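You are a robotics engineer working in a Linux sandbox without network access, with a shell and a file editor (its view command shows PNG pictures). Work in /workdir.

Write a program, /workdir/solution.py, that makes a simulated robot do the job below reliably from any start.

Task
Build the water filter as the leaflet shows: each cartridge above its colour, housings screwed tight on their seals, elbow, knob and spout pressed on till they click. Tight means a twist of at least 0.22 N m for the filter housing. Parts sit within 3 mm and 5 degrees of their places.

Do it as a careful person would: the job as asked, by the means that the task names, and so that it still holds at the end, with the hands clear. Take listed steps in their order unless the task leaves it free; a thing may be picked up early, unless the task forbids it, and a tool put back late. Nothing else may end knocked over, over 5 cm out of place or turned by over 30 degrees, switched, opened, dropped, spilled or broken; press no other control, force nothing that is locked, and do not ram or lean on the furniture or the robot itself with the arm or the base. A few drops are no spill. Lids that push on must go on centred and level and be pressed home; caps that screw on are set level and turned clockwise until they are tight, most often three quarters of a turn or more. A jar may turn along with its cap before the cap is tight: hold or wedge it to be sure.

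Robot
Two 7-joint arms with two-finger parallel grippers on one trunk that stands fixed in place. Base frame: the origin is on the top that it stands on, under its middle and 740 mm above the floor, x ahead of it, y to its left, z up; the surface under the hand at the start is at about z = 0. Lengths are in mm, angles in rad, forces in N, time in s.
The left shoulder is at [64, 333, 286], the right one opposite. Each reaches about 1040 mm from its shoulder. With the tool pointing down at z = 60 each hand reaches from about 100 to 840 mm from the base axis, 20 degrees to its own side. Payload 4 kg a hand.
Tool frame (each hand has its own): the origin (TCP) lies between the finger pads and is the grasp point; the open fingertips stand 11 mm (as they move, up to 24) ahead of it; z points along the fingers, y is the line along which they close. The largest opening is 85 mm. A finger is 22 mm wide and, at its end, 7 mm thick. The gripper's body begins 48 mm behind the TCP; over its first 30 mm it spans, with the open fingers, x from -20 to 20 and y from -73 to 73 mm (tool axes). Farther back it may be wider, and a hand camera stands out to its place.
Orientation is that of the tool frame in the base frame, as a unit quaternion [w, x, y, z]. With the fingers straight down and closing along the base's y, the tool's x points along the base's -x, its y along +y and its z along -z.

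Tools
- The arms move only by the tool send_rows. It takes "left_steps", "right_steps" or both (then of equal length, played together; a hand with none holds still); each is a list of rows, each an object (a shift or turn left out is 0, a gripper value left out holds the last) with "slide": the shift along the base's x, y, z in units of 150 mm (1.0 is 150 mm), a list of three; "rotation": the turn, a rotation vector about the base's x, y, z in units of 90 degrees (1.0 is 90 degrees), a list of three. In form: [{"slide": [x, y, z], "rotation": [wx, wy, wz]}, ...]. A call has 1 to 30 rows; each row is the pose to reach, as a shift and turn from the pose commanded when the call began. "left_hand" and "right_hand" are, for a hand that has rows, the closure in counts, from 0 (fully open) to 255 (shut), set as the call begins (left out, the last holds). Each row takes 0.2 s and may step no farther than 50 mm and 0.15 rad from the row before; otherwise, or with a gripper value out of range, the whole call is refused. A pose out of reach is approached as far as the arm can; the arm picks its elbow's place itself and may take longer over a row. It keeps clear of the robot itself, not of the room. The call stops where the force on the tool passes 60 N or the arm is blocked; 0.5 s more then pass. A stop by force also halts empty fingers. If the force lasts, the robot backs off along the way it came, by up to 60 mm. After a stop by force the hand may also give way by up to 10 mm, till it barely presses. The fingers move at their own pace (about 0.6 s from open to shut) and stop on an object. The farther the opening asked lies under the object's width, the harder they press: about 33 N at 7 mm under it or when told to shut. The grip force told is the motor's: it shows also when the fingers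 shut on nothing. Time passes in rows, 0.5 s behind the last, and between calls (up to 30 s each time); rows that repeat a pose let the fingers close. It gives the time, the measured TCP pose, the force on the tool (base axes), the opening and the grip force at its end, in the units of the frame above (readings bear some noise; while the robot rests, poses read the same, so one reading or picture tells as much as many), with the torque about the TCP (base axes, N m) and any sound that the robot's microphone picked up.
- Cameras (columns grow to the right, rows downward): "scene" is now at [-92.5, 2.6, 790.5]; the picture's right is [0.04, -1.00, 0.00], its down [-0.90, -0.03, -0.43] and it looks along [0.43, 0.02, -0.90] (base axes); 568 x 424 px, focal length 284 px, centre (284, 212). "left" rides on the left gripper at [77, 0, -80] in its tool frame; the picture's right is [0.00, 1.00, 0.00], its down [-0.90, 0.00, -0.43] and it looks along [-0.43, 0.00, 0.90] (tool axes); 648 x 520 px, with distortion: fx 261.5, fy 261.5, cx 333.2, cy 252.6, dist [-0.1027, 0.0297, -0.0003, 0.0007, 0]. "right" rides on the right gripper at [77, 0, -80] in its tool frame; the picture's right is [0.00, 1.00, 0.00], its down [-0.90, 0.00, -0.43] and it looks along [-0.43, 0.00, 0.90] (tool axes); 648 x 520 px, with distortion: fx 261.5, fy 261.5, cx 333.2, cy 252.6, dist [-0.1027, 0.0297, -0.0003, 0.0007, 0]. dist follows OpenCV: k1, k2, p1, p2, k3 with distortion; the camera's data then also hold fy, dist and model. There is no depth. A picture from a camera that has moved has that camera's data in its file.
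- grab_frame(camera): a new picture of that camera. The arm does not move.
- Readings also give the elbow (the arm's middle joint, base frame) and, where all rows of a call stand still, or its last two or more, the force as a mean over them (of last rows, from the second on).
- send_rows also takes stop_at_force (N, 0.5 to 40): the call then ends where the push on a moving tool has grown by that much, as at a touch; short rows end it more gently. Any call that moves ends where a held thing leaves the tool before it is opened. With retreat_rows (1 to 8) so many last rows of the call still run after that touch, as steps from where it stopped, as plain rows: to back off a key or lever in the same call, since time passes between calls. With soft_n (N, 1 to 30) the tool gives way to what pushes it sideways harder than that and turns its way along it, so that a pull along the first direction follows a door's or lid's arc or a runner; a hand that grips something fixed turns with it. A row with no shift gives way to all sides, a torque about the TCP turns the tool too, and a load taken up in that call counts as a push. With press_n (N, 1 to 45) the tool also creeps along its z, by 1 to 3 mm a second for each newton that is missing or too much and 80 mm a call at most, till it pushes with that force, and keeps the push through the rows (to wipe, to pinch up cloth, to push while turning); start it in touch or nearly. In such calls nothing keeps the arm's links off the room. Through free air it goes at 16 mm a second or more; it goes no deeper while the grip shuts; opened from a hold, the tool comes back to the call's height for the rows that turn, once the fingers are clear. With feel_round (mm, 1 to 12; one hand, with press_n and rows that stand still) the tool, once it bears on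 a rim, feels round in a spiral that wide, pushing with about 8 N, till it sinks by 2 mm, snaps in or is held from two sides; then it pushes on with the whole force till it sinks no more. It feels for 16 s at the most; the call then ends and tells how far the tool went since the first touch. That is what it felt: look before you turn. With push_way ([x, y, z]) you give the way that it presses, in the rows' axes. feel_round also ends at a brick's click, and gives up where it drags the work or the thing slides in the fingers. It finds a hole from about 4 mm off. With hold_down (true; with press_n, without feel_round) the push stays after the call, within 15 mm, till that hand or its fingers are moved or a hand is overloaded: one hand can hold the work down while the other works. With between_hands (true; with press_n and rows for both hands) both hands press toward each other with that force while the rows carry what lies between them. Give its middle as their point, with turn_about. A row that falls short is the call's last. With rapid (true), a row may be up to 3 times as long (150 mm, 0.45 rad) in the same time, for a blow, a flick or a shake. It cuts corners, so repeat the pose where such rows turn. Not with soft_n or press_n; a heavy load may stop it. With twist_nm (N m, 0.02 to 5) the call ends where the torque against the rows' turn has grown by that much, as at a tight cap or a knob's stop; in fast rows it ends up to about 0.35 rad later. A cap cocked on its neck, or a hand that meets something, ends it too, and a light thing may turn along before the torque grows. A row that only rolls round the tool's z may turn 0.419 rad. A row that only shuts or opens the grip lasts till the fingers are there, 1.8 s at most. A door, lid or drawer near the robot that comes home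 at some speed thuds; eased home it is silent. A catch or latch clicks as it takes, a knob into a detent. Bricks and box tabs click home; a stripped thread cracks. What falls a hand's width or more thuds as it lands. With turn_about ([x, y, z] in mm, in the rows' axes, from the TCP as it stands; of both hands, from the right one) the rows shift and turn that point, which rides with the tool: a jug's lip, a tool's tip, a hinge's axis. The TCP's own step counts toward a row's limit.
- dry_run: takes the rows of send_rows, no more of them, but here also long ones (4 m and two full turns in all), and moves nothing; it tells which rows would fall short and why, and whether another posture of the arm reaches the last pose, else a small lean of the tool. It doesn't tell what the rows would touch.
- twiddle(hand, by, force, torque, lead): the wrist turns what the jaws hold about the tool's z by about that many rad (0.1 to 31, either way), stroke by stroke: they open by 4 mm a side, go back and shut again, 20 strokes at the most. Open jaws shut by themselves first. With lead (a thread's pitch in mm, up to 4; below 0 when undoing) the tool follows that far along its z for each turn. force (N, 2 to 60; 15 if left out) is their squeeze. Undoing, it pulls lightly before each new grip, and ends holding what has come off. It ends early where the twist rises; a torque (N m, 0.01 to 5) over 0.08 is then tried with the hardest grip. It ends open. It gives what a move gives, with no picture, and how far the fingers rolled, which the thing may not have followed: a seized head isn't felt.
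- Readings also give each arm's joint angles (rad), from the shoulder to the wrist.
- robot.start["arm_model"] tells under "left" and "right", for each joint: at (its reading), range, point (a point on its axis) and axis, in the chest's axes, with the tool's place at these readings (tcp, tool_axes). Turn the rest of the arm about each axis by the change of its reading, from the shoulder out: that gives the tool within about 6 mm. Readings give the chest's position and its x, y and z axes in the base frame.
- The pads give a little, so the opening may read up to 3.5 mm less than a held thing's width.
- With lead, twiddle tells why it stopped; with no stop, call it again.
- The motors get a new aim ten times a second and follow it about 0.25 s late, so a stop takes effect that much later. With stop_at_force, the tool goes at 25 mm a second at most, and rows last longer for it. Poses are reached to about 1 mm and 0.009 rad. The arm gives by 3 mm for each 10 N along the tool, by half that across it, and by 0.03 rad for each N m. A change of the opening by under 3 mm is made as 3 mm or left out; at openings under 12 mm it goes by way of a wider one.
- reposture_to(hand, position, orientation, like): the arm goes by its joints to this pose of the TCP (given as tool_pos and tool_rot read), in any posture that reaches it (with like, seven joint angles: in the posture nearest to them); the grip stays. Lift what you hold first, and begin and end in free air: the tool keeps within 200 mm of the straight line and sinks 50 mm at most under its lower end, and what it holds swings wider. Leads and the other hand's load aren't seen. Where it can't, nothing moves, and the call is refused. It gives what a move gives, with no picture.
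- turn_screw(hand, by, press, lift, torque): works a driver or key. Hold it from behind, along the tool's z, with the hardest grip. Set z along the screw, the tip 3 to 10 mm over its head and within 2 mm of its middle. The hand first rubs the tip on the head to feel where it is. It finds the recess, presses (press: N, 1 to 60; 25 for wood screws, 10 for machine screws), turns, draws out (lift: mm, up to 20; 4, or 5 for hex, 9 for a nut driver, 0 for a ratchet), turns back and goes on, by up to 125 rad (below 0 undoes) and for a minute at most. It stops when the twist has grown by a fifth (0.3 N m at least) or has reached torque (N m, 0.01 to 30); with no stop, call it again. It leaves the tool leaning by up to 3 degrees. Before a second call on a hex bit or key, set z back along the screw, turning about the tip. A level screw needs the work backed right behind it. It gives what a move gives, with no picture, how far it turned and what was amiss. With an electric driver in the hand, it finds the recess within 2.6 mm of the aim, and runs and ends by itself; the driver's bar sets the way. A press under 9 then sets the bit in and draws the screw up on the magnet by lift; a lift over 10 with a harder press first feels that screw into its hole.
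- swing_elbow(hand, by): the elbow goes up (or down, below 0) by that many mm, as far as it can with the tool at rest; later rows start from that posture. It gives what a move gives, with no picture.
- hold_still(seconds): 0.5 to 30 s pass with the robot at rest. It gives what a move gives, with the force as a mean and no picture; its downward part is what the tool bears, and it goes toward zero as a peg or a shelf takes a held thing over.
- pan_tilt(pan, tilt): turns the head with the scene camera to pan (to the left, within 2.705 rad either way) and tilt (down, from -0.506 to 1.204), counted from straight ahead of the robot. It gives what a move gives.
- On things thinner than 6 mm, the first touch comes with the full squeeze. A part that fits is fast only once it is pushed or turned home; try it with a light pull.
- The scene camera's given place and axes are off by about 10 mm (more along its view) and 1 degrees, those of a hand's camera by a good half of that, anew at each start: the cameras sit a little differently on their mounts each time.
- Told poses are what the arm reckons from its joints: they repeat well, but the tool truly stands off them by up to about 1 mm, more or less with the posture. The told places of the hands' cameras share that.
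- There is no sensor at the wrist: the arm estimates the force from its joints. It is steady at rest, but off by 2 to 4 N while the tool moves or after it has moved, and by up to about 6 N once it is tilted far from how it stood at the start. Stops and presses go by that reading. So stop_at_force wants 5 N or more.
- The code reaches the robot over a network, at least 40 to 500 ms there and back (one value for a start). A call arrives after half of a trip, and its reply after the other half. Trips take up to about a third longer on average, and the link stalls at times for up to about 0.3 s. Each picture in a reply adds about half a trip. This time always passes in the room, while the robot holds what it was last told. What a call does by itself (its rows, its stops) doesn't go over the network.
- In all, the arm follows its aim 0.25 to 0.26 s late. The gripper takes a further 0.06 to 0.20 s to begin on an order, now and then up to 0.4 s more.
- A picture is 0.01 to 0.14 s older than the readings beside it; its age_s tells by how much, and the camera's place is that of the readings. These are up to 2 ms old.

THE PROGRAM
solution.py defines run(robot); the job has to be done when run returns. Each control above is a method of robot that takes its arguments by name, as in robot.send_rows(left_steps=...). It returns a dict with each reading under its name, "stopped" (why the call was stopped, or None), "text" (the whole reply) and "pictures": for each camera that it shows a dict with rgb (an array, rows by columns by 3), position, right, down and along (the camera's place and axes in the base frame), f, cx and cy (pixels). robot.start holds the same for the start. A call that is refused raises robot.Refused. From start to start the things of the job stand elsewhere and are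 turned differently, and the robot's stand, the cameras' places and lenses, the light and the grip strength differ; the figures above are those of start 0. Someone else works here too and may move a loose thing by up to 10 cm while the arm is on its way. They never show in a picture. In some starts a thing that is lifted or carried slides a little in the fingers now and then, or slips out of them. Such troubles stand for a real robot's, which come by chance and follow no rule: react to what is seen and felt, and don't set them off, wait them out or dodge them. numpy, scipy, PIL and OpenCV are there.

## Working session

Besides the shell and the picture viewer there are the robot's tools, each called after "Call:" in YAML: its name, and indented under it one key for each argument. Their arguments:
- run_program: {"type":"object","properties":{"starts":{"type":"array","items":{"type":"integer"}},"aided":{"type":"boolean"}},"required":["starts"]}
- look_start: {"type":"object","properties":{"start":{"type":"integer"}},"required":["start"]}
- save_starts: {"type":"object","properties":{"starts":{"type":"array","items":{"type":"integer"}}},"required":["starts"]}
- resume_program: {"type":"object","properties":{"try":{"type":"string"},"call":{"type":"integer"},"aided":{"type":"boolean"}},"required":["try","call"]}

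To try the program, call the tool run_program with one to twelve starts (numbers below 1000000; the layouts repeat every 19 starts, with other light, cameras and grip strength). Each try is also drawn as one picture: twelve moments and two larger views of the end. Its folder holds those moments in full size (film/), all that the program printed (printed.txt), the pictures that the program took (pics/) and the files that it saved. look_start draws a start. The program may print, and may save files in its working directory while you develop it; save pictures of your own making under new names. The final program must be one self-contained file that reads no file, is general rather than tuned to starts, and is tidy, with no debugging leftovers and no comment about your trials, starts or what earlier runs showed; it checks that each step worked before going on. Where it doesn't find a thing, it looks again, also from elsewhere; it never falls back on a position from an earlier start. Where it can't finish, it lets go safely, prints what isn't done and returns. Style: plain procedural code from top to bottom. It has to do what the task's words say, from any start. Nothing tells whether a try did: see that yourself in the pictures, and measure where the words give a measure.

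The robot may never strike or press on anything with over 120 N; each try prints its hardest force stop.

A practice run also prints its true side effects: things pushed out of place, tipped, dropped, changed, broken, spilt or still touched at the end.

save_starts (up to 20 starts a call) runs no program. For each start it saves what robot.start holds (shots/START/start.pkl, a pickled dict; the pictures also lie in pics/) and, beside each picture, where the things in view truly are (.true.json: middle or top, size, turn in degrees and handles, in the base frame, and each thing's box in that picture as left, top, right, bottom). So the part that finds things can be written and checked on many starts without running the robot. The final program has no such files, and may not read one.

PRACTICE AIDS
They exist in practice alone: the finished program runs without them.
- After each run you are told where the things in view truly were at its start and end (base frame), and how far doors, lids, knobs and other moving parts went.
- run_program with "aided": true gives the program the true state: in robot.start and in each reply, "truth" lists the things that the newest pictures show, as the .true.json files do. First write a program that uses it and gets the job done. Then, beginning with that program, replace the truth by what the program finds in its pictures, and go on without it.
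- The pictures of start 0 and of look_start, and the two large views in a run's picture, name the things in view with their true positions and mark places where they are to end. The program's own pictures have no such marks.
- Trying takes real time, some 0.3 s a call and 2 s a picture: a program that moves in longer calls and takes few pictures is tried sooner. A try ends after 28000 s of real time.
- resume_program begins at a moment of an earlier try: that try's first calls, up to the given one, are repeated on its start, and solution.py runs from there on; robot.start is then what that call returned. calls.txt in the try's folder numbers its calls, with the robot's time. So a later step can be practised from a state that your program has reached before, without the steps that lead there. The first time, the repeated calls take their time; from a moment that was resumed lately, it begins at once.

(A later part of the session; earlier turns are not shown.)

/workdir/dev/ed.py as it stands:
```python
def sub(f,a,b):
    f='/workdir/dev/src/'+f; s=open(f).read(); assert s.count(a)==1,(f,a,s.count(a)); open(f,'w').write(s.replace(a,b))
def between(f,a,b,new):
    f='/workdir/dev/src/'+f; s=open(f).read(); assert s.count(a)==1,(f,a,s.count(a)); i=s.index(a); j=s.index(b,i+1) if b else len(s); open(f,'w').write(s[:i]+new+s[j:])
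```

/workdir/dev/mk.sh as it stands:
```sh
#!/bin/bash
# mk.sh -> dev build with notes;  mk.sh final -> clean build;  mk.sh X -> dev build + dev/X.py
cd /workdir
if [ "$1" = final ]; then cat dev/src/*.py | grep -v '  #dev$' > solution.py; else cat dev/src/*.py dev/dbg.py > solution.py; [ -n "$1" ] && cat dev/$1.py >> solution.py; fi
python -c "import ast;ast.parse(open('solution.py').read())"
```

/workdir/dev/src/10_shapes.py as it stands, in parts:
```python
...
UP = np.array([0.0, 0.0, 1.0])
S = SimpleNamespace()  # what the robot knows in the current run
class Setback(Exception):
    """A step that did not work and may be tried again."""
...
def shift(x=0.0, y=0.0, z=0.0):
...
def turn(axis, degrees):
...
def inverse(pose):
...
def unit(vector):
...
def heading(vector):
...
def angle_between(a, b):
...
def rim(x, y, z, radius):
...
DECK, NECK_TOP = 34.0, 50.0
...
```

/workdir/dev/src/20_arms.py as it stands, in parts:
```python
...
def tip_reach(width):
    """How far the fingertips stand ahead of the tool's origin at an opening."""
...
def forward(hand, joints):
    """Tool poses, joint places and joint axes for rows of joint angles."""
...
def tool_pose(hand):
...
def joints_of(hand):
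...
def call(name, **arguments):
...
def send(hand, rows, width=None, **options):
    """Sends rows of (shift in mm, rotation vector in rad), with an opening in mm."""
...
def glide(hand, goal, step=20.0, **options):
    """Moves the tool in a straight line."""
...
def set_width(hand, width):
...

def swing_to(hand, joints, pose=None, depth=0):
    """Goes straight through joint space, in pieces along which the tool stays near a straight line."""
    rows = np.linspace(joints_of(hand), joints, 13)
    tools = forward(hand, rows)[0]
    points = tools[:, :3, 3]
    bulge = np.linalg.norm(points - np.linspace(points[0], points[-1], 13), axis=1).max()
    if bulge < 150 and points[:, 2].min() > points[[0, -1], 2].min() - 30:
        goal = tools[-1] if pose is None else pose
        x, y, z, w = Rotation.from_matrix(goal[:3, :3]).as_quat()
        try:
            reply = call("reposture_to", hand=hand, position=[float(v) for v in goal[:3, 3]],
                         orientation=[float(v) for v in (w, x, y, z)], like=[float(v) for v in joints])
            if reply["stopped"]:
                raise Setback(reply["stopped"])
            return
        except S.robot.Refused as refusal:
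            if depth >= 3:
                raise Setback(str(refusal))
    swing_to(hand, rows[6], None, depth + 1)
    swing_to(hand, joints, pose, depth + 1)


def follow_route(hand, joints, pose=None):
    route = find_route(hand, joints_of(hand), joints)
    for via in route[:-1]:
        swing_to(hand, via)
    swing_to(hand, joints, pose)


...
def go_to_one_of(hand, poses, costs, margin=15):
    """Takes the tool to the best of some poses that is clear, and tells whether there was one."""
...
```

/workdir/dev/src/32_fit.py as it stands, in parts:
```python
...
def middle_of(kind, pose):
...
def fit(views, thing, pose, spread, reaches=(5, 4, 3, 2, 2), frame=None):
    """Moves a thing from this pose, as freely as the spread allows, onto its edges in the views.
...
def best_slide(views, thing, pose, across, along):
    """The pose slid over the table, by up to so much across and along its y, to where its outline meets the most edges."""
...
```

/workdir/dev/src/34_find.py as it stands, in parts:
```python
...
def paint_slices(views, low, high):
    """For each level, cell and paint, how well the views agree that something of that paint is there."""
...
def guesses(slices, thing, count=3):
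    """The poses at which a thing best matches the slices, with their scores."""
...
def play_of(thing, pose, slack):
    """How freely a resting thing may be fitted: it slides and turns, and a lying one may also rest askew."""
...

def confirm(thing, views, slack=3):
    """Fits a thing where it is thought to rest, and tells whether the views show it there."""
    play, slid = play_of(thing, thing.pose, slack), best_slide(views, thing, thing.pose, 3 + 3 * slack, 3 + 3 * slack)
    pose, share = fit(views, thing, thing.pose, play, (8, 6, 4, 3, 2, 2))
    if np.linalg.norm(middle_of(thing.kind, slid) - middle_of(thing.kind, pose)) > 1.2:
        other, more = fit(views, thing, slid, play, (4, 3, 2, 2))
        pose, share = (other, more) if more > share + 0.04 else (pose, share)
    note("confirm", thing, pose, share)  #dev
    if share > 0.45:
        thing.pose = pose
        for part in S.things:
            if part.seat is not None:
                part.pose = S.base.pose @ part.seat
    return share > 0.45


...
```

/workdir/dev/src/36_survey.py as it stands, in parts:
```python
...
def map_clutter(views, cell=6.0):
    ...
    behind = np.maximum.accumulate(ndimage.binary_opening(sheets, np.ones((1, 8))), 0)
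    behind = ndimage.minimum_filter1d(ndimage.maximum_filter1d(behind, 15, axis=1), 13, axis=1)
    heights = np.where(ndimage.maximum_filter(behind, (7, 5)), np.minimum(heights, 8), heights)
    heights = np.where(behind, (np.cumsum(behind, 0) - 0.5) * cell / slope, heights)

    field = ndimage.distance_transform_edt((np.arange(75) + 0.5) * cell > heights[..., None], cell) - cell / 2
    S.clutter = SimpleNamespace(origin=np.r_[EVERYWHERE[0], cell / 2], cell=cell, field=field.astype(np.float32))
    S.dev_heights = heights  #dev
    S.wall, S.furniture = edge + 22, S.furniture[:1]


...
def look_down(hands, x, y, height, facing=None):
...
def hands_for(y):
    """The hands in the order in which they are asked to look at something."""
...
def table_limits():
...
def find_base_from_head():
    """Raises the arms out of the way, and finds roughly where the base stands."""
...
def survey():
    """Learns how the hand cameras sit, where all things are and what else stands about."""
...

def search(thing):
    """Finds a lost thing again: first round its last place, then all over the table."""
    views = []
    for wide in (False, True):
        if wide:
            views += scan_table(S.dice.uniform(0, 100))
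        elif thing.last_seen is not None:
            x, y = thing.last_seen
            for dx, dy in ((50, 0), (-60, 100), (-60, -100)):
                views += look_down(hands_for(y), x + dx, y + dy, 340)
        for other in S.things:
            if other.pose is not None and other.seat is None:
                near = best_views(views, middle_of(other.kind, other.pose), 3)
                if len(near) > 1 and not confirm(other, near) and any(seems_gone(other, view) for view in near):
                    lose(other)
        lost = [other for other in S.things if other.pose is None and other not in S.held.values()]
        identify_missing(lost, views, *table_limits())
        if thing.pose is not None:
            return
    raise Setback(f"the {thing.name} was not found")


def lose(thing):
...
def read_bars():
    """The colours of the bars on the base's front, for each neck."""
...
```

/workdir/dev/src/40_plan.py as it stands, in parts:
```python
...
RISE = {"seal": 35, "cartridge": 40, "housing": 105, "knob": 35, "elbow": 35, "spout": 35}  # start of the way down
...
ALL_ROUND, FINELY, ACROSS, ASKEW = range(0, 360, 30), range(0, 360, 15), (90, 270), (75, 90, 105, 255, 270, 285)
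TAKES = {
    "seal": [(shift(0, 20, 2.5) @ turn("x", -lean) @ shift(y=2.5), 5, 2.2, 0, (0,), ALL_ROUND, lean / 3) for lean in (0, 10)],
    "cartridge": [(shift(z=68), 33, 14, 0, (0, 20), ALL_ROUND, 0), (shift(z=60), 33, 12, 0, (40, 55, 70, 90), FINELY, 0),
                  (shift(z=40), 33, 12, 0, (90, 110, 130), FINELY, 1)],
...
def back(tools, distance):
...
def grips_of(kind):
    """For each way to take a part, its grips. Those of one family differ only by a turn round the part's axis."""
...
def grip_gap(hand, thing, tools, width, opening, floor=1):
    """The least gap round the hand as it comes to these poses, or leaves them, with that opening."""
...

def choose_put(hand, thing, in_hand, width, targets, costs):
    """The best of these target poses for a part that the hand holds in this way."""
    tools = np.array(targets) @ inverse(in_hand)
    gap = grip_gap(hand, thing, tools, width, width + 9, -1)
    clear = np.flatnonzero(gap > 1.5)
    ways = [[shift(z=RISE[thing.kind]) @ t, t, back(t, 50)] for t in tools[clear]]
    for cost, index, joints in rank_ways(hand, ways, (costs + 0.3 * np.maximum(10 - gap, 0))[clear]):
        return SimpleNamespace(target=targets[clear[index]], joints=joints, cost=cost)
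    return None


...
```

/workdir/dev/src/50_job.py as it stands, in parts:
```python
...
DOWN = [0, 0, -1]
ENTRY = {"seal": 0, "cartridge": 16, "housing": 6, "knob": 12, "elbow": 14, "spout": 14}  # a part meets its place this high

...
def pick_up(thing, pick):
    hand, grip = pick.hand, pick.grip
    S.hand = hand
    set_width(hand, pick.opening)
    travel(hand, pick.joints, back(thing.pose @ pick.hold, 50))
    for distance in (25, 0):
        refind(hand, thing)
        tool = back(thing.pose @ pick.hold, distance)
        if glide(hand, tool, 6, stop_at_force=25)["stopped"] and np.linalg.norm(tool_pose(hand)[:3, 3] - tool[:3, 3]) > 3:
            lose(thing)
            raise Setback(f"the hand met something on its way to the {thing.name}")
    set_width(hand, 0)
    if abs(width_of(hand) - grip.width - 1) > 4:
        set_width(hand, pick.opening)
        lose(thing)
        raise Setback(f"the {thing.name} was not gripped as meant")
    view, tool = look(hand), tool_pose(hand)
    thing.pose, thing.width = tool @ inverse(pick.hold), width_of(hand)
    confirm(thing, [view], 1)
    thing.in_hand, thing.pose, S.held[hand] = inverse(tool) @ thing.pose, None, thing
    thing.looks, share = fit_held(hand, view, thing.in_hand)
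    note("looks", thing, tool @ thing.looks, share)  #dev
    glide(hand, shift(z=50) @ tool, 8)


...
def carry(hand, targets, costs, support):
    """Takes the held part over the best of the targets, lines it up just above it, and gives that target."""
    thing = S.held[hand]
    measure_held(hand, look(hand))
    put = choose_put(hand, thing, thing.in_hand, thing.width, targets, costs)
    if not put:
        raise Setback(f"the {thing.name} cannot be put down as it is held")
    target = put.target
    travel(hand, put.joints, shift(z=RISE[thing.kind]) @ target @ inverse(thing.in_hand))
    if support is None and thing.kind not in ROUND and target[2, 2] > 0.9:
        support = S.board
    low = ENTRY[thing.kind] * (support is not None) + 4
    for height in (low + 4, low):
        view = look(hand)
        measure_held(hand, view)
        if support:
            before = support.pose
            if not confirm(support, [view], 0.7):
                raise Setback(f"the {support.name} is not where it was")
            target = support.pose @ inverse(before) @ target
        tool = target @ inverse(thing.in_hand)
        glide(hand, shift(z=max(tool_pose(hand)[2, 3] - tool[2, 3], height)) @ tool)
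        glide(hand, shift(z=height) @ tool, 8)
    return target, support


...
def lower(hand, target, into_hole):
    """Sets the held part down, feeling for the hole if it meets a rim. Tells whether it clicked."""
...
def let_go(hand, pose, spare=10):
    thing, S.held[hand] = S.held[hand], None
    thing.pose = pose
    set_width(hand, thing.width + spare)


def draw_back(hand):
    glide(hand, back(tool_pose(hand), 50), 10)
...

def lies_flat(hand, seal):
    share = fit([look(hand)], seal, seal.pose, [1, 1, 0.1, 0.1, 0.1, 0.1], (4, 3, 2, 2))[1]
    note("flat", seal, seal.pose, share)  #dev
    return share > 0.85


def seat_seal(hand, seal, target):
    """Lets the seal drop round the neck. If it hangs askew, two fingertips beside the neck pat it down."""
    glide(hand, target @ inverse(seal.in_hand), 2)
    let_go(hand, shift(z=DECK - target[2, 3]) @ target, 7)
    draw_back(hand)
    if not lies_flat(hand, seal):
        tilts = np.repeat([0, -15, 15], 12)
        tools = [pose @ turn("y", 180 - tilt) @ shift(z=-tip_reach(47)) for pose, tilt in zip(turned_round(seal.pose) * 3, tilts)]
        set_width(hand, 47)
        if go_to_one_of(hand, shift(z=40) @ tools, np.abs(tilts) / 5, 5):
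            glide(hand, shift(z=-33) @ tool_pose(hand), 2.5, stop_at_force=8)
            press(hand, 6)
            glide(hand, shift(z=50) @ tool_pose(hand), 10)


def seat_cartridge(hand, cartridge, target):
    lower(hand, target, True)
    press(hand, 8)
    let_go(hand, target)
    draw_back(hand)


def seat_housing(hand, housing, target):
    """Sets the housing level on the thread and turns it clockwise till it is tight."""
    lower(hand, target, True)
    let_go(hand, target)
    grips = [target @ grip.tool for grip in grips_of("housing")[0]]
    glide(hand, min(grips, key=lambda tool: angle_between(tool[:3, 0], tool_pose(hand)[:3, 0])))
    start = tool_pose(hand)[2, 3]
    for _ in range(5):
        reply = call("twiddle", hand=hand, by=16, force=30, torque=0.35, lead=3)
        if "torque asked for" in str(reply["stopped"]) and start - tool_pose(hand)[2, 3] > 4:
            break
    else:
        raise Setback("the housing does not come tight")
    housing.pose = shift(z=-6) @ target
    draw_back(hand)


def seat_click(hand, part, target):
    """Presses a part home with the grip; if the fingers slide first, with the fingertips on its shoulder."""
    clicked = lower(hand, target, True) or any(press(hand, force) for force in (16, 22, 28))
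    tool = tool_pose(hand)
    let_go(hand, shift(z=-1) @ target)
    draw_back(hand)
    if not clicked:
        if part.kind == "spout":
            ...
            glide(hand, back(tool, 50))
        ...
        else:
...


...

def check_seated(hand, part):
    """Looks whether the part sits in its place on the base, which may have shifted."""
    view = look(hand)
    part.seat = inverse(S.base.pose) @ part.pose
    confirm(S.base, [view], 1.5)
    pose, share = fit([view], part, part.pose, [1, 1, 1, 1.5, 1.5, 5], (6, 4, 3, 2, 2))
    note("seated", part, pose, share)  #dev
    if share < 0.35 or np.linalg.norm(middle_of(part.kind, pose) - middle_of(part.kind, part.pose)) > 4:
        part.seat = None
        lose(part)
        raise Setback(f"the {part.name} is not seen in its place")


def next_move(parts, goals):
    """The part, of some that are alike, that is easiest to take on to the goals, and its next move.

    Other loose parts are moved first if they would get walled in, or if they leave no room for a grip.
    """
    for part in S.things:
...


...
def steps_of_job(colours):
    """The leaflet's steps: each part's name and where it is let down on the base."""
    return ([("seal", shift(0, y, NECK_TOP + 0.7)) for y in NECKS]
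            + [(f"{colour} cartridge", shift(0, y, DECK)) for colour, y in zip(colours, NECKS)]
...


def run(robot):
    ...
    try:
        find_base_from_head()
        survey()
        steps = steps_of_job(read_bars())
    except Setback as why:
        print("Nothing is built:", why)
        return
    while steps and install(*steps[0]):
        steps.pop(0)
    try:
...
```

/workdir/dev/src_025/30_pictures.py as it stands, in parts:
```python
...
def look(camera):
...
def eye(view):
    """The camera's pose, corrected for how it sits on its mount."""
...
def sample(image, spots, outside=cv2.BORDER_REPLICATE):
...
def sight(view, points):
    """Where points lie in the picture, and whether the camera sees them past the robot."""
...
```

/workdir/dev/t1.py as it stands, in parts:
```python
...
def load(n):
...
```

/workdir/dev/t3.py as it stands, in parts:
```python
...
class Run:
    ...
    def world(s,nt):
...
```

```bash
cd /workdir/dev; cp -r src src_041; cat > e7.py <<'E'
from ed import *
between('20_arms.py','def swing_to(','def follow_route(','''def hop(hand, joints, pose):
    x, y, z, w = Rotation.from_matrix(pose[:3, :3]).as_quat()
    for _ in range(3):
        try:
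            reply = call("reposture_to", hand=hand, position=[float(v) for v in pose[:3, 3]],
                         orientation=[float(v) for v in (w, x, y, z)], like=[float(v) for v in joints])
        except S.robot.Refused:
            continue
        if reply["stopped"]:
            raise Setback(reply["stopped"])
        return
    raise Setback(f"the {hand} arm does not take the posture asked")


def swing_to(hand, joints, pose=None):
    """Goes straight through joint space, in hops so short that the arm has no cause to stray from that line."""
    now = joints_of(hand)
    rows = np.linspace(now, joints, int(np.linalg.norm(joints - now) / 0.36) + 2)[1:]
    poses = forward(hand, rows)[0]
    if pose is not None:
        poses[-1] = pose
    for row, goal in zip(rows, poses):
        hop(hand, row, goal)


''')
sub('36_survey.py','edge + 22, S','edge + 18, S')
sub('40_plan.py','''    "seal": [(shift(0, 20, 2.5) @ turn("x", -lean) @ shift(y=2.5), 5, 2.2, 0, (0,), ALL_ROUND, lean / 3) for lean in (0, 10)],
''','''    "seal": [(shift(0, 22.5, 2.5), 5, 2.2, 0, (0,), ALL_ROUND, 0)],
''')
sub('40_plan.py','''def choose_put(hand''','''def hooked(tools, in_hand):
    """The tool's poses, leant about the fingertips so that the far side of a held seal hangs lower."""
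    tips = shift(z=tip_reach(7))
    return tools @ tips @ turn("x", 10 * np.sign(in_hand[1, 3])) @ inverse(tips)


def choose_put(hand''')
sub('40_plan.py','''    gap = grip_gap(hand, thing, tools, width, width + 9, -1)
''','''    ends = hooked(tools, in_hand) if thing.kind == "seal" else tools
    gap = grip_gap(hand, thing, ends, width, width + 9, -1)
''')
sub('40_plan.py','''[[shift(z=RISE[thing.kind]) @ t, t, back(t, 50)] for t in tools[clear]]''','''[[shift(z=RISE[thing.kind]) @ t, end, back(end, 50)] for t, end in zip(tools[clear], ends[clear])]''')
sub('50_job.py','ENTRY = {"seal": 0,','ENTRY = {"seal": 4,')
sub('50_job.py','''    confirm(thing, [view], 1)
    thing.in_hand''','''    if thing.kind != "seal":  # a seal centres itself between the pads
        confirm(thing, [view], 1)
    thing.in_hand''')
sub('50_job.py','''            if not confirm(support, [view], 0.7):
                raise''','''            if not confirm(support, [view], 0.7):
                relocate(support)
                raise''')
between('50_job.py','def lies_flat(','def seat_cartridge(','''def lies_flat(hand, seal):
    """Whether the seal shows dark on the deck in front of its neck, and nothing of it shows behind the neck's rim."""
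    view = look(hand)
    centre = seal.pose[:3, 3]
    angles = np.radians(heading(eye(view)[:3, 3] - centre) + np.linspace(-40, 40, 17))
    arc = np.c_[np.cos(angles), np.sin(angles), 0 * angles]
    spots, seen = sight(view, centre + np.array([25.3 * arc + 3 * UP, -24.5 * arc + 17.5 * UP]))
    front, behind = (light[shown] for light, shown in zip(sample(view.colour[..., 0], spots), seen))
    note(f"flat {seen.sum(1)} {np.sort(front)[[0, len(front) // 2, -1]] if len(front) else 0} {np.sort(behind)[[0, len(behind) // 2, -1]] if len(behind) else 0}", seal, seal.pose, 0)  #dev
    return seen.sum(1).min() > 5 and np.percentile(behind, 20) > np.percentile(front, 80) + 0.5


def pat(hand, seal, angle):
    """Presses a seal down with a fingertip on either side of the neck, in that direction."""
    ways = list(product((0, 180), (0, -15, 15)))
    tools = [shift(*seal.pose[:3, 3] + 45 * UP) @ turn("z", angle + 90 + flip) @ turn("y", 180 - tilt) @ shift(z=-tip_reach(46))
             for flip, tilt in ways]
    set_width(hand, 46)
    if go_to_one_of(hand, tools, [abs(tilt) / 3 for _, tilt in ways], 5):
        above = tool_pose(hand)
        glide(hand, shift(z=-38) @ above, 2.5, stop_at_force=10)
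        glide(hand, shift(z=25) @ above, 10)


def seat_seal(hand, seal, target):
    """Hooks the seal's far side over the neck, draws it snug and lets it drop. If it hangs askew, pats it down."""
    level = target @ inverse(seal.in_hand)
    tool, away = hooked(level, seal.in_hand), unit((target - level)[:3, 3] * [1, 1, 0])
    for beyond, height, step in ((4, 8, 8), (4, 0, 2), (-3, 0, 1)):
        glide(hand, shift(*(beyond * away + height * UP)) @ tool, step)
    let_go(hand, shift(z=DECK - target[2, 3]) @ target, 7)
    glide(hand, shift(z=65) @ level, 8)
    for angle in (0, 90, 45, 135, 0):
        if lies_flat(hand, seal):
            return
        pat(hand, seal, heading(away) + angle)
    lose(seal)
    raise Setback("the seal does not lie flat round its neck")


''')
between('50_job.py','def seat_housing(','def seat_click(','''def roll(hand, angle):
    tool = tool_pose(hand)
    send(hand, [(np.zeros(3), tool[:3, 2] * angle * k / 8) for k in range(1, 9)])


def seat_housing(hand, housing, target):
    """Sets the housing level on the thread and turns it clockwise till it is tight, which takes two turns."""
    lower(hand, target, True)
    let_go(hand, target)
    grips = [target @ grip.tool for grip in grips_of("housing")[0]]
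    glide(hand, min(grips, key=lambda tool: angle_between(tool[:3, 0], tool_pose(hand)[:3, 0])))
    rolled = 0
    for _ in range(4):
        reply = call("twiddle", hand=hand, by=16, force=30, torque=0.35, lead=3)
        rolled += reply["fingers rolled"]
        if "torque asked for" in str(reply["stopped"]) and rolled > 11.5:
            break
        if rolled > 25:
            break
    if not 11.5 < rolled <= 25:
        call("twiddle", hand=hand, by=-min(rolled + 2, 16), force=30, lead=-3)
        set_width(hand, 70)
        raise Setback("the housing does not come tight")
    housing.pose = shift(z=-6) @ target
    roll(hand, -0.2)
    set_width(hand, 0)
    roll(hand, 0.2)
    set_width(hand, 70)
    draw_back(hand)


''')
between('50_job.py','def check_seated(','def next_move(','''def check_seated(hand, part):
    """Looks, if need be from several sides, whether the part sits in its place on the base, which may have shifted."""
    part.seat, views = inverse(S.base.pose) @ part.pose, [look(hand)]
    if not confirm(S.base, views, 1.5):
        relocate(S.base)
    for angle in (0, 120, 240):
        pose, share = fit(views, part, part.pose, [1, 1, 1, 1.5, 1.5, 5], (6, 4, 3, 2, 2))
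        note("seated", part, pose, share)  #dev
        if share > 0.35 and np.linalg.norm(middle_of(part.kind, pose) - middle_of(part.kind, part.pose)) < 4:
            return
        x, y = (part.pose @ turn("z", angle) @ shift(90))[:2, 3]
        views = look_down(hands_for(y), x, y, 330)
    part.seat = None
    lose(part)
    raise Setback(f"the {part.name} is not seen in its place")


''')
sub('50_job.py','NECK_TOP + 0.7','NECK_TOP + 2')
sub('50_job.py','''    try:
        find_base_from_head()
        survey()
        steps = steps_of_job(read_bars())
    except Setback as why:
        print("Nothing is built:", why)
        return
''','''    for _ in range(3):
        try:
            find_base_from_head()
            survey()
            steps = steps_of_job(read_bars())
            break
        except Setback as why:
            print("Looking round:", why)
            note(f"SETBACK {why}")  #dev
    else:
        print("Not done: nothing is built")
        return
''')
sub('36_survey.py','''def search(thing):''','''def look_round(x, y):
    """Three views of the table round a point."""
    return [view for dx, dy in ((50, 0), (-60, 100), (-60, -100)) for view in look_down(hands_for(y), x + dx, y + dy, 350)]


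def relocate(thing):
    """Finds the base or the board again after it has shifted."""
    views = look_round(*thing.pose[:2, 3])
    starts = [thing.pose] + [pose for score, pose in guesses(paint_slices(views, *table_limits()), thing) if score > 0.5]
    fits = [fit(views, thing, best_slide(views, thing, pose, 8, 40), play_of(thing, pose, 3)) for pose in starts]
    pose, share = max(fits, key=lambda pair: pair[1])
    note("relocate", thing, pose, share)  #dev
    if share > 0.45:
        settle(thing, pose)


def search(thing):''')
sub('36_survey.py','''            x, y = thing.last_seen
            for dx, dy in ((50, 0), (-60, 100), (-60, -100)):
                views += look_down(hands_for(y), x + dx, y + dy, 340)
''','''            views += look_round(*thing.last_seen)
''')
sub('34_find.py','''        thing.pose = pose
        for part in S.things:
            if part.seat is not None:
                part.pose = S.base.pose @ part.seat
    return share''','''        settle(thing, pose)
    return share''')
sub('34_find.py','''def confirm(thing''','''def settle(thing, pose):
    """Takes note of a thing's pose; what sits on the base goes along with it."""
    thing.pose = pose
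    for part in S.things:
        if part.seat is not None:
            part.pose = S.base.pose @ part.seat


def confirm(thing''')
E
python e7.py && cat > c1.py <<'E'
exec(open('/workdir/dev/t3.py').read())
def note(t,*a): print('   ',t,end=' ')
for run,pics in (('028_start16',(66,67,88,89)),('028_start0',(61,67,91,97,121,127)),('028_start1',(69,75,100,106,127,133))):
    r=Run(run)
    for p in pics:
        nt=[nt for nt in r.notes if nt['pic']==p and nt['name']=='seal'][-1]; r.world(nt); v=r.view(p); look=lambda h:v
        seal=min([t for t in S.things if t.name=='seal' and t.pose is not None],key=lambda t:np.linalg.norm(t.pose[:3,3]-nt['pose'][:3,3]))
        print(run,p,lies_flat('left',seal),min([t for t in v.truth if t['name']=='housing seal'],key=lambda t:np.linalg.norm(t['centre']-seal.pose[:3,3]))['tilt'])
E
cd ..; dev/mk.sh; head -12 dev/t1.py; python dev/c1.py
```

```text
import glob,pickle,time,json,sys
src=''.join(open(f).read() for f in sorted(glob.glob('/workdir/dev/src/*.py')))+open('/workdir/dev/aid.py').read()
exec(src)
class R: pass
def load(n):
    r=R(); r.start=pickle.load(open(f'/workdir/shots/{n}/start.pkl','rb'))
    tr={}
    for c in ('scene','left','right'):
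        for t in json.load(open(f'/workdir/shots/{n}/pics/000_{c}.true.json'))['things']: tr[(t['name'],tuple(t['centre']))]=t
    r.start['truth']=list(tr.values()); boot(r); truth_world(r); return r
    flat [17 12] [-1.43 -1.32 -1.26] [-0.02  0.15  0.27] 028_start16 66 True 0
    flat [17 12] [-1.39 -1.32 -1.25] [-0.02  0.14  0.25] 028_start16 67 True 0
    flat [17 12] [-0.82 -0.76 -0.72] [-1.31 -1.05 -0.8 ] 028_start16 88 False 21
    flat [17 12] [-0.8  -0.77 -0.7 ] [-1.31 -1.05 -0.8 ] 028_start16 89 False 21
    flat [17 10] [-0.82 -0.76 -0.71] [-1.3  -1.23 -1.17] 028_start0 61 False 13
    flat [17 17] [-1.2  -1.12 -0.99] [-0.12  0.17  0.26] 028_start0 67 True 0
    flat [17 13] [-0.86 -0.7  -0.48] [-1.03 -0.97 -0.91] 028_start0 91 False 16
    flat [17 17] [-0.97 -0.77 -0.59] [-0.88 -0.84 -0.79] 028_start0 97 False 14
    flat [17 11] [-0.79 -0.69 -0.56] [-1.04 -0.94 -0.85] 028_start0 121 False 17
    flat [17 17] [-0.82 -0.79 -0.72] [-1.43 -1.18 -0.92] 028_start0 127 False 17
    flat [17 11] [-1.54 -1.33 -1.11] [-0.97 -0.9  -0.86] 028_start1 69 False 16
    flat [17 17] [-1.44 -1.31 -0.98] [-0.97 -0.94 -0.9 ] 028_start1 75 False 15
    flat [17 12] [-1.04 -0.98 -0.94] [-1.   -0.96 -0.88] 028_start1 100 False 16
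    flat [17 17] [-1.24 -1.19 -1.13] [-0.17 -0.03  0.19] 028_start1 106 True 0
    flat [17 13] [-1.1  -0.94 -0.84] [-1.21 -1.13 -1.03] 028_start1 127 False 19
    flat [17 17] [-1.13 -0.85 -0.64] [-1.89 -1.69 -0.61] 028_start1 133 False 17
```

```bash
cd /workdir/dev; python - <<'E'
import pickle,numpy as np
for run in ('028_start1','028_start0','028_start2','028_start16'):
  try: L=pickle.load(open(f'/workdir/runs/{run}/log.pkl','rb'))
  except Exception as e: print(e); continue
  for i,l in enumerate(L):
    if l['name']=='twiddle': h=l['args']['hand']; print(run,h,L[i-1]['out'][h+'_joint angles'][6],l['out'][h+'_joint angles'][6],l['out']['fingers rolled'],l['out']['clock']-L[i-1]['out']['clock'])
m=L[0]['out']['arm_model']
for h in m: print(np.array(m[h]['axis'][6])@np.array(m[h]['tool_axes'][2]))
E
```

```text
028_start1 left 2.265 0.902 12.462 71.39999999999998
028_start1 left 1.087 0.866 12.444 68.90000000000009
028_start1 right 0.328 -1.487 12.409 59.5
028_start0 right -0.946 -0.211 12.549 70.39999999999998
028_start0 right -0.211 -0.169 0.838 15.700000000000045
028_start0 right -0.169 -1.99 2.862 26.799999999999955
028_start0 right -1.99 -2.032 0.017 12.200000000000045
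028_start0 right -2.032 -2.063 0.017 11.699999999999932
[Errno 2] No such file or directory: '/workdir/runs/028_start2/log.pkl'
1.00000045
-1.00000004
```

```bash
cd /workdir/dev; cat > e7.py <<'E'
from ed import *
sub('50_job.py','''    roll(hand, -0.2)
''','''    if joints_of(hand)[6] * S.arms[hand].axes[6] @ S.arms[hand].tool[:3, 2] > 2.5:  # the wrist is near its stop
        roll(hand, -0.4)
''')
sub('50_job.py','np.percentile(front, 80) + 0.5','np.percentile(front, 80) + 0.65')
E
python e7.py; cd ..; dev/mk.sh; free -m
```

```text
               total        used        free      shared  buff/cache   available
Mem:            3984         318        3433          13         454        3665
Swap:              0           0           0
```

Call:
run_program:
  starts: [3,4,5,6,7,38]
  aided: true

```text
start 3: the program ran to its end; ended at 610 s after 357 calls; force stops 0; side effects: none; picture: runs/042_start3/film.png
truly, at the start (base frame, mm): housing seal middle [263.0, 391.0, 19.0], turned -90.0 degrees; sediment cartridge middle [451.0, 277.0, 40.0], turned -165.0 degrees; housing seal middle [264.0, 306.0, 19.0], turned -90.0 degrees; carbon cartridge middle [180.0, 290.0, 40.0], turned 166.0 degrees; housing seal middle [264.0, 221.0, 19.0], turned -90.0 degrees; mineral cartridge middle [405.0, 102.0, 40.0], turned -176.0 degrees; filter housing middle [69.0, 552.0, 26.0], turned -115.0 degrees; filter housing middle [237.0, 627.0, 26.0], turned 101.0 degrees; filter housing middle [446.0, 635.0, 26.0], turned -72.0 degrees; inlet elbow middle [448.0, 347.0, 8.0], turned 104.0 degrees; swivel spout middle [224.0, 79.0, 9.0], turned 47.0 degrees; tap cover middle [400.0, -35.0, 19.0], turned -90.0 degrees; knurled clamp ring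 middle [320.0, -40.0, 12.0], turned -90.0 degrees; new tap cartridge middle [243.0, -45.0, 37.0], turned -90.0 degrees; tap handle middle [450.0, -145.0, 13.0], turned -90.0 degrees; slip washer middle [240.0, -110.0, 3.0], turned -90.0 degrees
truly, at the end (base frame, mm): housing seal middle [263.0, 391.0, 19.0], turned -90.0 degrees; sediment cartridge middle [451.0, 277.0, 40.0], turned -165.0 degrees; housing seal middle [365.0, 359.0, 37.0], turned -23.0 degrees; carbon cartridge middle [180.0, 290.0, 40.0], turned 166.0 degrees; housing seal middle [364.0, 445.0, 37.0], turned -63.0 degrees; mineral cartridge middle [405.0, 102.0, 40.0], turned -176.0 degrees; filter housing middle [69.0, 552.0, 26.0], turned -115.0 degrees; filter housing middle [237.0, 627.0, 26.0], turned 101.0 degrees; filter housing middle [446.0, 635.0, 26.0], turned -72.0 degrees; inlet elbow middle [448.0, 347.0, 8.0], turned 104.0 degrees; valve knob middle [136.0, 441.0, 12.0], turned -13.0 degrees; swivel spout middle [224.0, 79.0, 9.0], turned 47.0 degrees
seal: no grip found for the seal
seal: no grip found for the seal
seal: no grip found for the seal
seal: no grip found for the seal
seal: no grip found for the seal
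seal: no grip found for the seal
seal: no grip found for the seal
Not done: seal, white cartridge, black cartridge, orange cartridge, housing, housing, housing, knob, elbow, spout
real 368 cpu 92

start 4: the program ran to its end; ended at 1265 s after 754 calls; force stops 0; side effects: none; picture: runs/042_start4/film.png
truly, at the start (base frame, mm): housing seal middle [206.0, 131.0, 19.0], turned -93.0 degrees; sediment cartridge middle [168.0, -257.0, 40.0], turned 29.0 degrees; housing seal middle [202.0, 46.0, 19.0], turned -93.0 degrees; carbon cartridge middle [465.0, 76.0, 40.0], turned -53.0 degrees; housing seal middle [198.0, -39.0, 19.0], turned -93.0 degrees; mineral cartridge middle [318.0, -172.0, 40.0], turned 124.0 degrees; filter housing middle [460.0, 175.0, 26.0], turned -85.0 degrees; filter housing middle [90.0, 200.0, 26.0], turned -68.0 degrees; filter housing middle [413.0, 300.0, 26.0], turned -93.0 degrees; inlet elbow middle [313.0, 413.0, 8.0], turned 31.0 degrees; valve knob middle [460.0, -122.0, 12.0], turned -25.0 degrees; swivel spout middle [206.0, -134.0, 12.0], turned -94.0 degrees; filter base middle [365.0, 60.0, 25.0], turned -90.0 degrees; filter leaflet middle [612.0, 78.0, 133.0], turned -89.0 degrees; seal board middle [202.0, 46.0, 12.0], turned -93.0 degrees; tap cover middle [400.0, -335.0, 19.0], turned -90.0 degrees
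truly, at the end (base frame, mm): housing seal middle [364.0, 60.0, 36.0], turned -123.0 degrees; sediment cartridge middle [365.0, 145.0, 74.0], turned 145.0 degrees; housing seal middle [364.0, 145.0, 36.0], turned -128.0 degrees; carbon cartridge middle [365.0, 60.0, 74.0], turned -71.0 degrees; housing seal middle [365.0, -24.0, 36.0], turned -99.0 degrees; mineral cartridge middle [365.0, -25.0, 74.0], turned 124.0 degrees; filter housing middle [365.0, -25.0, 85.0], turned -103.0 degrees; filter housing middle [365.0, 145.0, 85.0], turned 80.0 degrees; filter housing middle [365.0, 60.0, 85.0], turned 161.0 degrees; inlet elbow middle [356.0, 203.0, 57.0], turned -90.0 degrees; valve knob middle [341.0, -83.0, 50.0], turned 33.0 degrees; swivel spout middle [366.0, -85.0, 101.0], turned -91.0 degrees
real 905 cpu 140

start 5: the program ran to its end; ended at 2016 s after 950 calls; force stops 0; side effects: none; picture: runs/042_start5/film.png
truly, at the start (base frame, mm): housing seal middle [249.0, 151.0, 19.0], turned -89.0 degrees; sediment cartridge middle [136.0, 13.0, 40.0], turned 61.0 degrees; housing seal middle [251.0, 66.0, 19.0], turned -89.0 degrees; carbon cartridge middle [174.0, -157.0, 40.0], turned 36.0 degrees; housing seal middle [253.0, -19.0, 19.0], turned -89.0 degrees; mineral cartridge middle [252.0, -164.0, 40.0], turned 157.0 degrees; filter housing middle [202.0, 408.0, 26.0], turned -37.0 degrees; filter housing middle [140.0, 125.0, 26.0], turned 68.0 degrees; filter housing middle [371.0, 378.0, 26.0], turned -2.0 degrees; inlet elbow middle [461.0, 290.0, 8.0], turned -116.0 degrees; valve knob middle [160.0, -91.0, 12.0], turned 24.0 degrees; swivel spout middle [481.0, 4.0, 9.0], turned -120.0 degrees; filter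 base middle [365.0, 60.0, 25.0], turned -90.0 degrees; filter leaflet middle [609.0, 60.0, 133.0], turned -90.0 degrees; seal board middle [251.0, 66.0, 12.0], turned -89.0 degrees
truly, at the end (base frame, mm): housing seal middle [365.0, -25.0, 36.0], turned -122.0 degrees; sediment cartridge middle [365.0, 145.0, 74.0], turned 32.0 degrees; housing seal middle [365.0, 145.0, 36.0], turned -124.0 degrees; carbon cartridge middle [365.0, 60.0, 74.0], turned 90.0 degrees; housing seal middle [366.0, 60.0, 36.0], turned -90.0 degrees; mineral cartridge middle [365.0, -25.0, 74.0], turned 167.0 degrees; filter housing middle [365.0, 60.0, 85.0], turned 109.0 degrees; filter housing middle [365.0, -25.0, 85.0], turned 77.0 degrees; filter housing middle [365.0, 145.0, 85.0], turned 57.0 degrees; inlet elbow middle [356.0, 203.0, 57.0], turned -91.0 degrees; valve knob middle [341.0, -83.0, 50.0], turned 53.0 degrees; swivel spout middle [367.0, -84.0, 101.0], turned -91.0 degrees
elbow: the seal board is not where it was
elbow: no clear way for the left arm
real 1318 cpu 239

start 6: the program ran to its end; ended at 793 s after 425 calls; force stops 0; side effects: none; picture: runs/042_start6/film.png
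truly, at the start (base frame, mm): housing seal middle [245.0, 159.0, 19.0], turned -85.0 degrees; sediment cartridge middle [466.0, 33.0, 40.0], turned -56.0 degrees; housing seal middle [253.0, 74.0, 19.0], turned -85.0 degrees; carbon cartridge middle [457.0, -37.0, 40.0], turned -64.0 degrees; housing seal middle [261.0, -10.0, 19.0], turned -85.0 degrees; mineral cartridge middle [167.0, 189.0, 40.0], turned 163.0 degrees; filter housing middle [427.0, 382.0, 26.0], turned 69.0 degrees; filter housing middle [248.0, 343.0, 26.0], turned 98.0 degrees; filter housing middle [269.0, 458.0, 26.0], turned 41.0 degrees; inlet elbow middle [465.0, 442.0, 8.0], turned -85.0 degrees; valve knob middle [402.0, -169.0, 12.0], turned -65.0 degrees; swivel spout middle [466.0, -116.0, 9.0], turned -140.0 degrees; filter base middle [365.0, 110.0, 25.0], turned -90.0 degrees; filter leaflet middle [609.0, 110.0, 133.0], turned -90.0 degrees; seal board middle [253.0, 74.0, 12.0], turned -85.0 degrees; tap cover middle [400.0, -285.0, 19.0], turned -90.0 degrees
truly, at the end (base frame, mm): housing seal middle [292.0, 101.0, 9.0], turned 80.0 degrees; sediment cartridge middle [466.0, 33.0, 40.0], turned -56.0 degrees; housing seal middle [365.0, 194.0, 37.0], turned -115.0 degrees; carbon cartridge middle [457.0, -37.0, 40.0], turned -64.0 degrees; housing seal middle [261.0, -10.0, 19.0], turned -85.0 degrees; mineral cartridge middle [167.0, 189.0, 40.0], turned 163.0 degrees; filter housing middle [427.0, 382.0, 26.0], turned 69.0 degrees; filter housing middle [248.0, 343.0, 26.0], turned 98.0 degrees; filter housing middle [269.0, 458.0, 26.0], turned 41.0 degrees; inlet elbow middle [465.0, 442.0, 8.0], turned -85.0 degrees; valve knob middle [402.0, -169.0, 12.0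], turned -65.0 degrees; swivel spout middle [466.0, -116.0, 9.0], turned -140.0 degrees
seal: the seal slipped out of the fingers
seal: the seal was not gripped as meant
seal: the seal was not gripped as meant
seal: the spout is not where it was
seal: the seal was not gripped as meant
seal: the seal was not gripped as meant
seal: the seal was not gripped as meant
Not done: seal, seal, white cartridge, black cartridge, orange cartridge, housing, housing, housing, knob, elbow, spout
real 483 cpu 134

start 7: the program ran to its end; ended at 1475 s after 786 calls; force stops 0; side effects: none; picture: runs/042_start7/film.png
truly, at the start (base frame, mm): housing seal middle [259.0, 87.0, 19.0], turned -95.0 degrees; sediment cartridge middle [440.0, -222.0, 40.0], turned 141.0 degrees; housing seal middle [251.0, 3.0, 19.0], turned -95.0 degrees; carbon cartridge middle [75.0, -200.0, 40.0], turned -174.0 degrees; housing seal middle [244.0, -82.0, 19.0], turned -95.0 degrees; mineral cartridge middle [451.0, -15.0, 40.0], turned 119.0 degrees; filter housing middle [399.0, 299.0, 26.0], turned 140.0 degrees; filter housing middle [377.0, 418.0, 26.0], turned -110.0 degrees; filter housing middle [197.0, 302.0, 26.0], turned -49.0 degrees; inlet elbow middle [248.0, 192.0, 9.0], turned 52.0 degrees; valve knob middle [319.0, -246.0, 12.0], turned -57.0 degrees; swivel spout middle [160.0, 70.0, 9.0], turned 17.0 degrees; filter base middle [365.0, 60.0, 25.0], turned -90.0 degrees; seal board middle [251.0, 3.0, 12.0], turned -95.0 degrees; filter leaflet middle [609.0, 60.0, 133.0], turned -90.0 degrees; tap cover middle [400.0, -335.0, 19.0], turned -90.0 degrees
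truly, at the end (base frame, mm): sediment cartridge middle [364.0, 144.0, 74.0], turned 168.0 degrees; housing seal middle [365.0, 60.0, 36.0], turned -91.0 degrees; carbon cartridge middle [365.0, 59.0, 74.0], turned -145.0 degrees; mineral cartridge middle [365.0, -26.0, 74.0], turned 120.0 degrees; filter housing middle [365.0, -26.0, 85.0], turned -144.0 degrees; filter housing middle [365.0, 59.0, 85.0], turned 102.0 degrees; filter housing middle [364.0, 144.0, 85.0], turned 95.0 degrees; inlet elbow middle [356.0, 202.0, 57.0], turned -90.0 degrees; valve knob middle [341.0, -84.0, 50.0], turned 30.0 degrees; swivel spout middle [367.0, -86.0, 101.0], turned -90.0 degrees
real 1021 cpu 152

start 38: the program ran to its end; ended at 2174 s after 1168 calls; force stops 0; side effects: none; picture: runs/042_start38/film.png
truly, at the start (base frame, mm): housing seal middle [253.0, 79.0, 19.0], turned -89.0 degrees; sediment cartridge middle [411.0, -310.0, 40.0], turned 155.0 degrees; housing seal middle [254.0, -6.0, 19.0], turned -89.0 degrees; carbon cartridge middle [97.0, 16.0, 40.0], turned 74.0 degrees; housing seal middle [255.0, -91.0, 19.0], turned -89.0 degrees; mineral cartridge middle [263.0, -244.0, 40.0], turned -15.0 degrees; filter housing middle [437.0, 371.0, 26.0], turned -2.0 degrees; filter housing middle [345.0, 261.0, 26.0], turned 100.0 degrees; filter housing middle [239.0, 303.0, 26.0], turned 94.0 degrees; inlet elbow middle [169.0, -48.0, 8.0], turned 158.0 degrees; valve knob middle [473.0, -188.0, 12.0], turned 31.0 degrees; swivel spout middle [452.0, -253.0, 9.0], turned -77.0 degrees; filter base middle [365.0, 10.0, 25.0], turned -90.0 degrees; seal board middle [254.0, -6.0, 12.0], turned -89.0 degrees; filter leaflet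 middle [610.0, 123.0, 133.0], turned -87.0 degrees; tap cover middle [400.0, -385.0, 19.0], turned -90.0 degrees
truly, at the end (base frame, mm): housing seal middle [324.0, 48.0, 37.0], turned 119.0 degrees; sediment cartridge middle [411.0, -310.0, 40.0], turned 155.0 degrees; housing seal middle [364.0, 95.0, 37.0], turned -60.0 degrees; carbon cartridge middle [97.0, 16.0, 40.0], turned 74.0 degrees; housing seal middle [255.0, -91.0, 19.0], turned -89.0 degrees; mineral cartridge middle [263.0, -244.0, 40.0], turned -15.0 degrees; filter housing middle [437.0, 371.0, 26.0], turned -2.0 degrees; filter housing middle [345.0, 261.0, 26.0], turned 100.0 degrees; filter housing middle [239.0, 303.0, 26.0], turned 94.0 degrees; inlet elbow middle [169.0, -48.0, 8.0], turned 158.0 degrees; valve knob middle [473.0, -188.0, 12.0], turned 31.0 degrees; swivel spout middle [452.0, -253.0, 9.0], turned -77.0 degrees
Could not get a view: no clear way for the left arm
seal: the seal slipped out of the fingers
seal: the seal was not found
seal: the seal was not found
Could not get a view: no clear way for the left arm
Could not get a view: no clear way for the left arm
Could not get a view: no clear way for the left arm
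seal: the seal was not found
Could not get a view: no clear way for the left arm
Could not get a view: no clear way for the left arm
Could not get a view: no clear way for the left arm
Could not get a view: no clear way for the left arm
seal: the seal was not found
Could not get a view: no clear way for the left arm
seal: the seal was not found
seal: the seal was not found
Not done: seal, seal, white cartridge, black cartridge, orange cartridge, housing, housing, housing, knob, elbow, spout
real 1263 cpu 350
```

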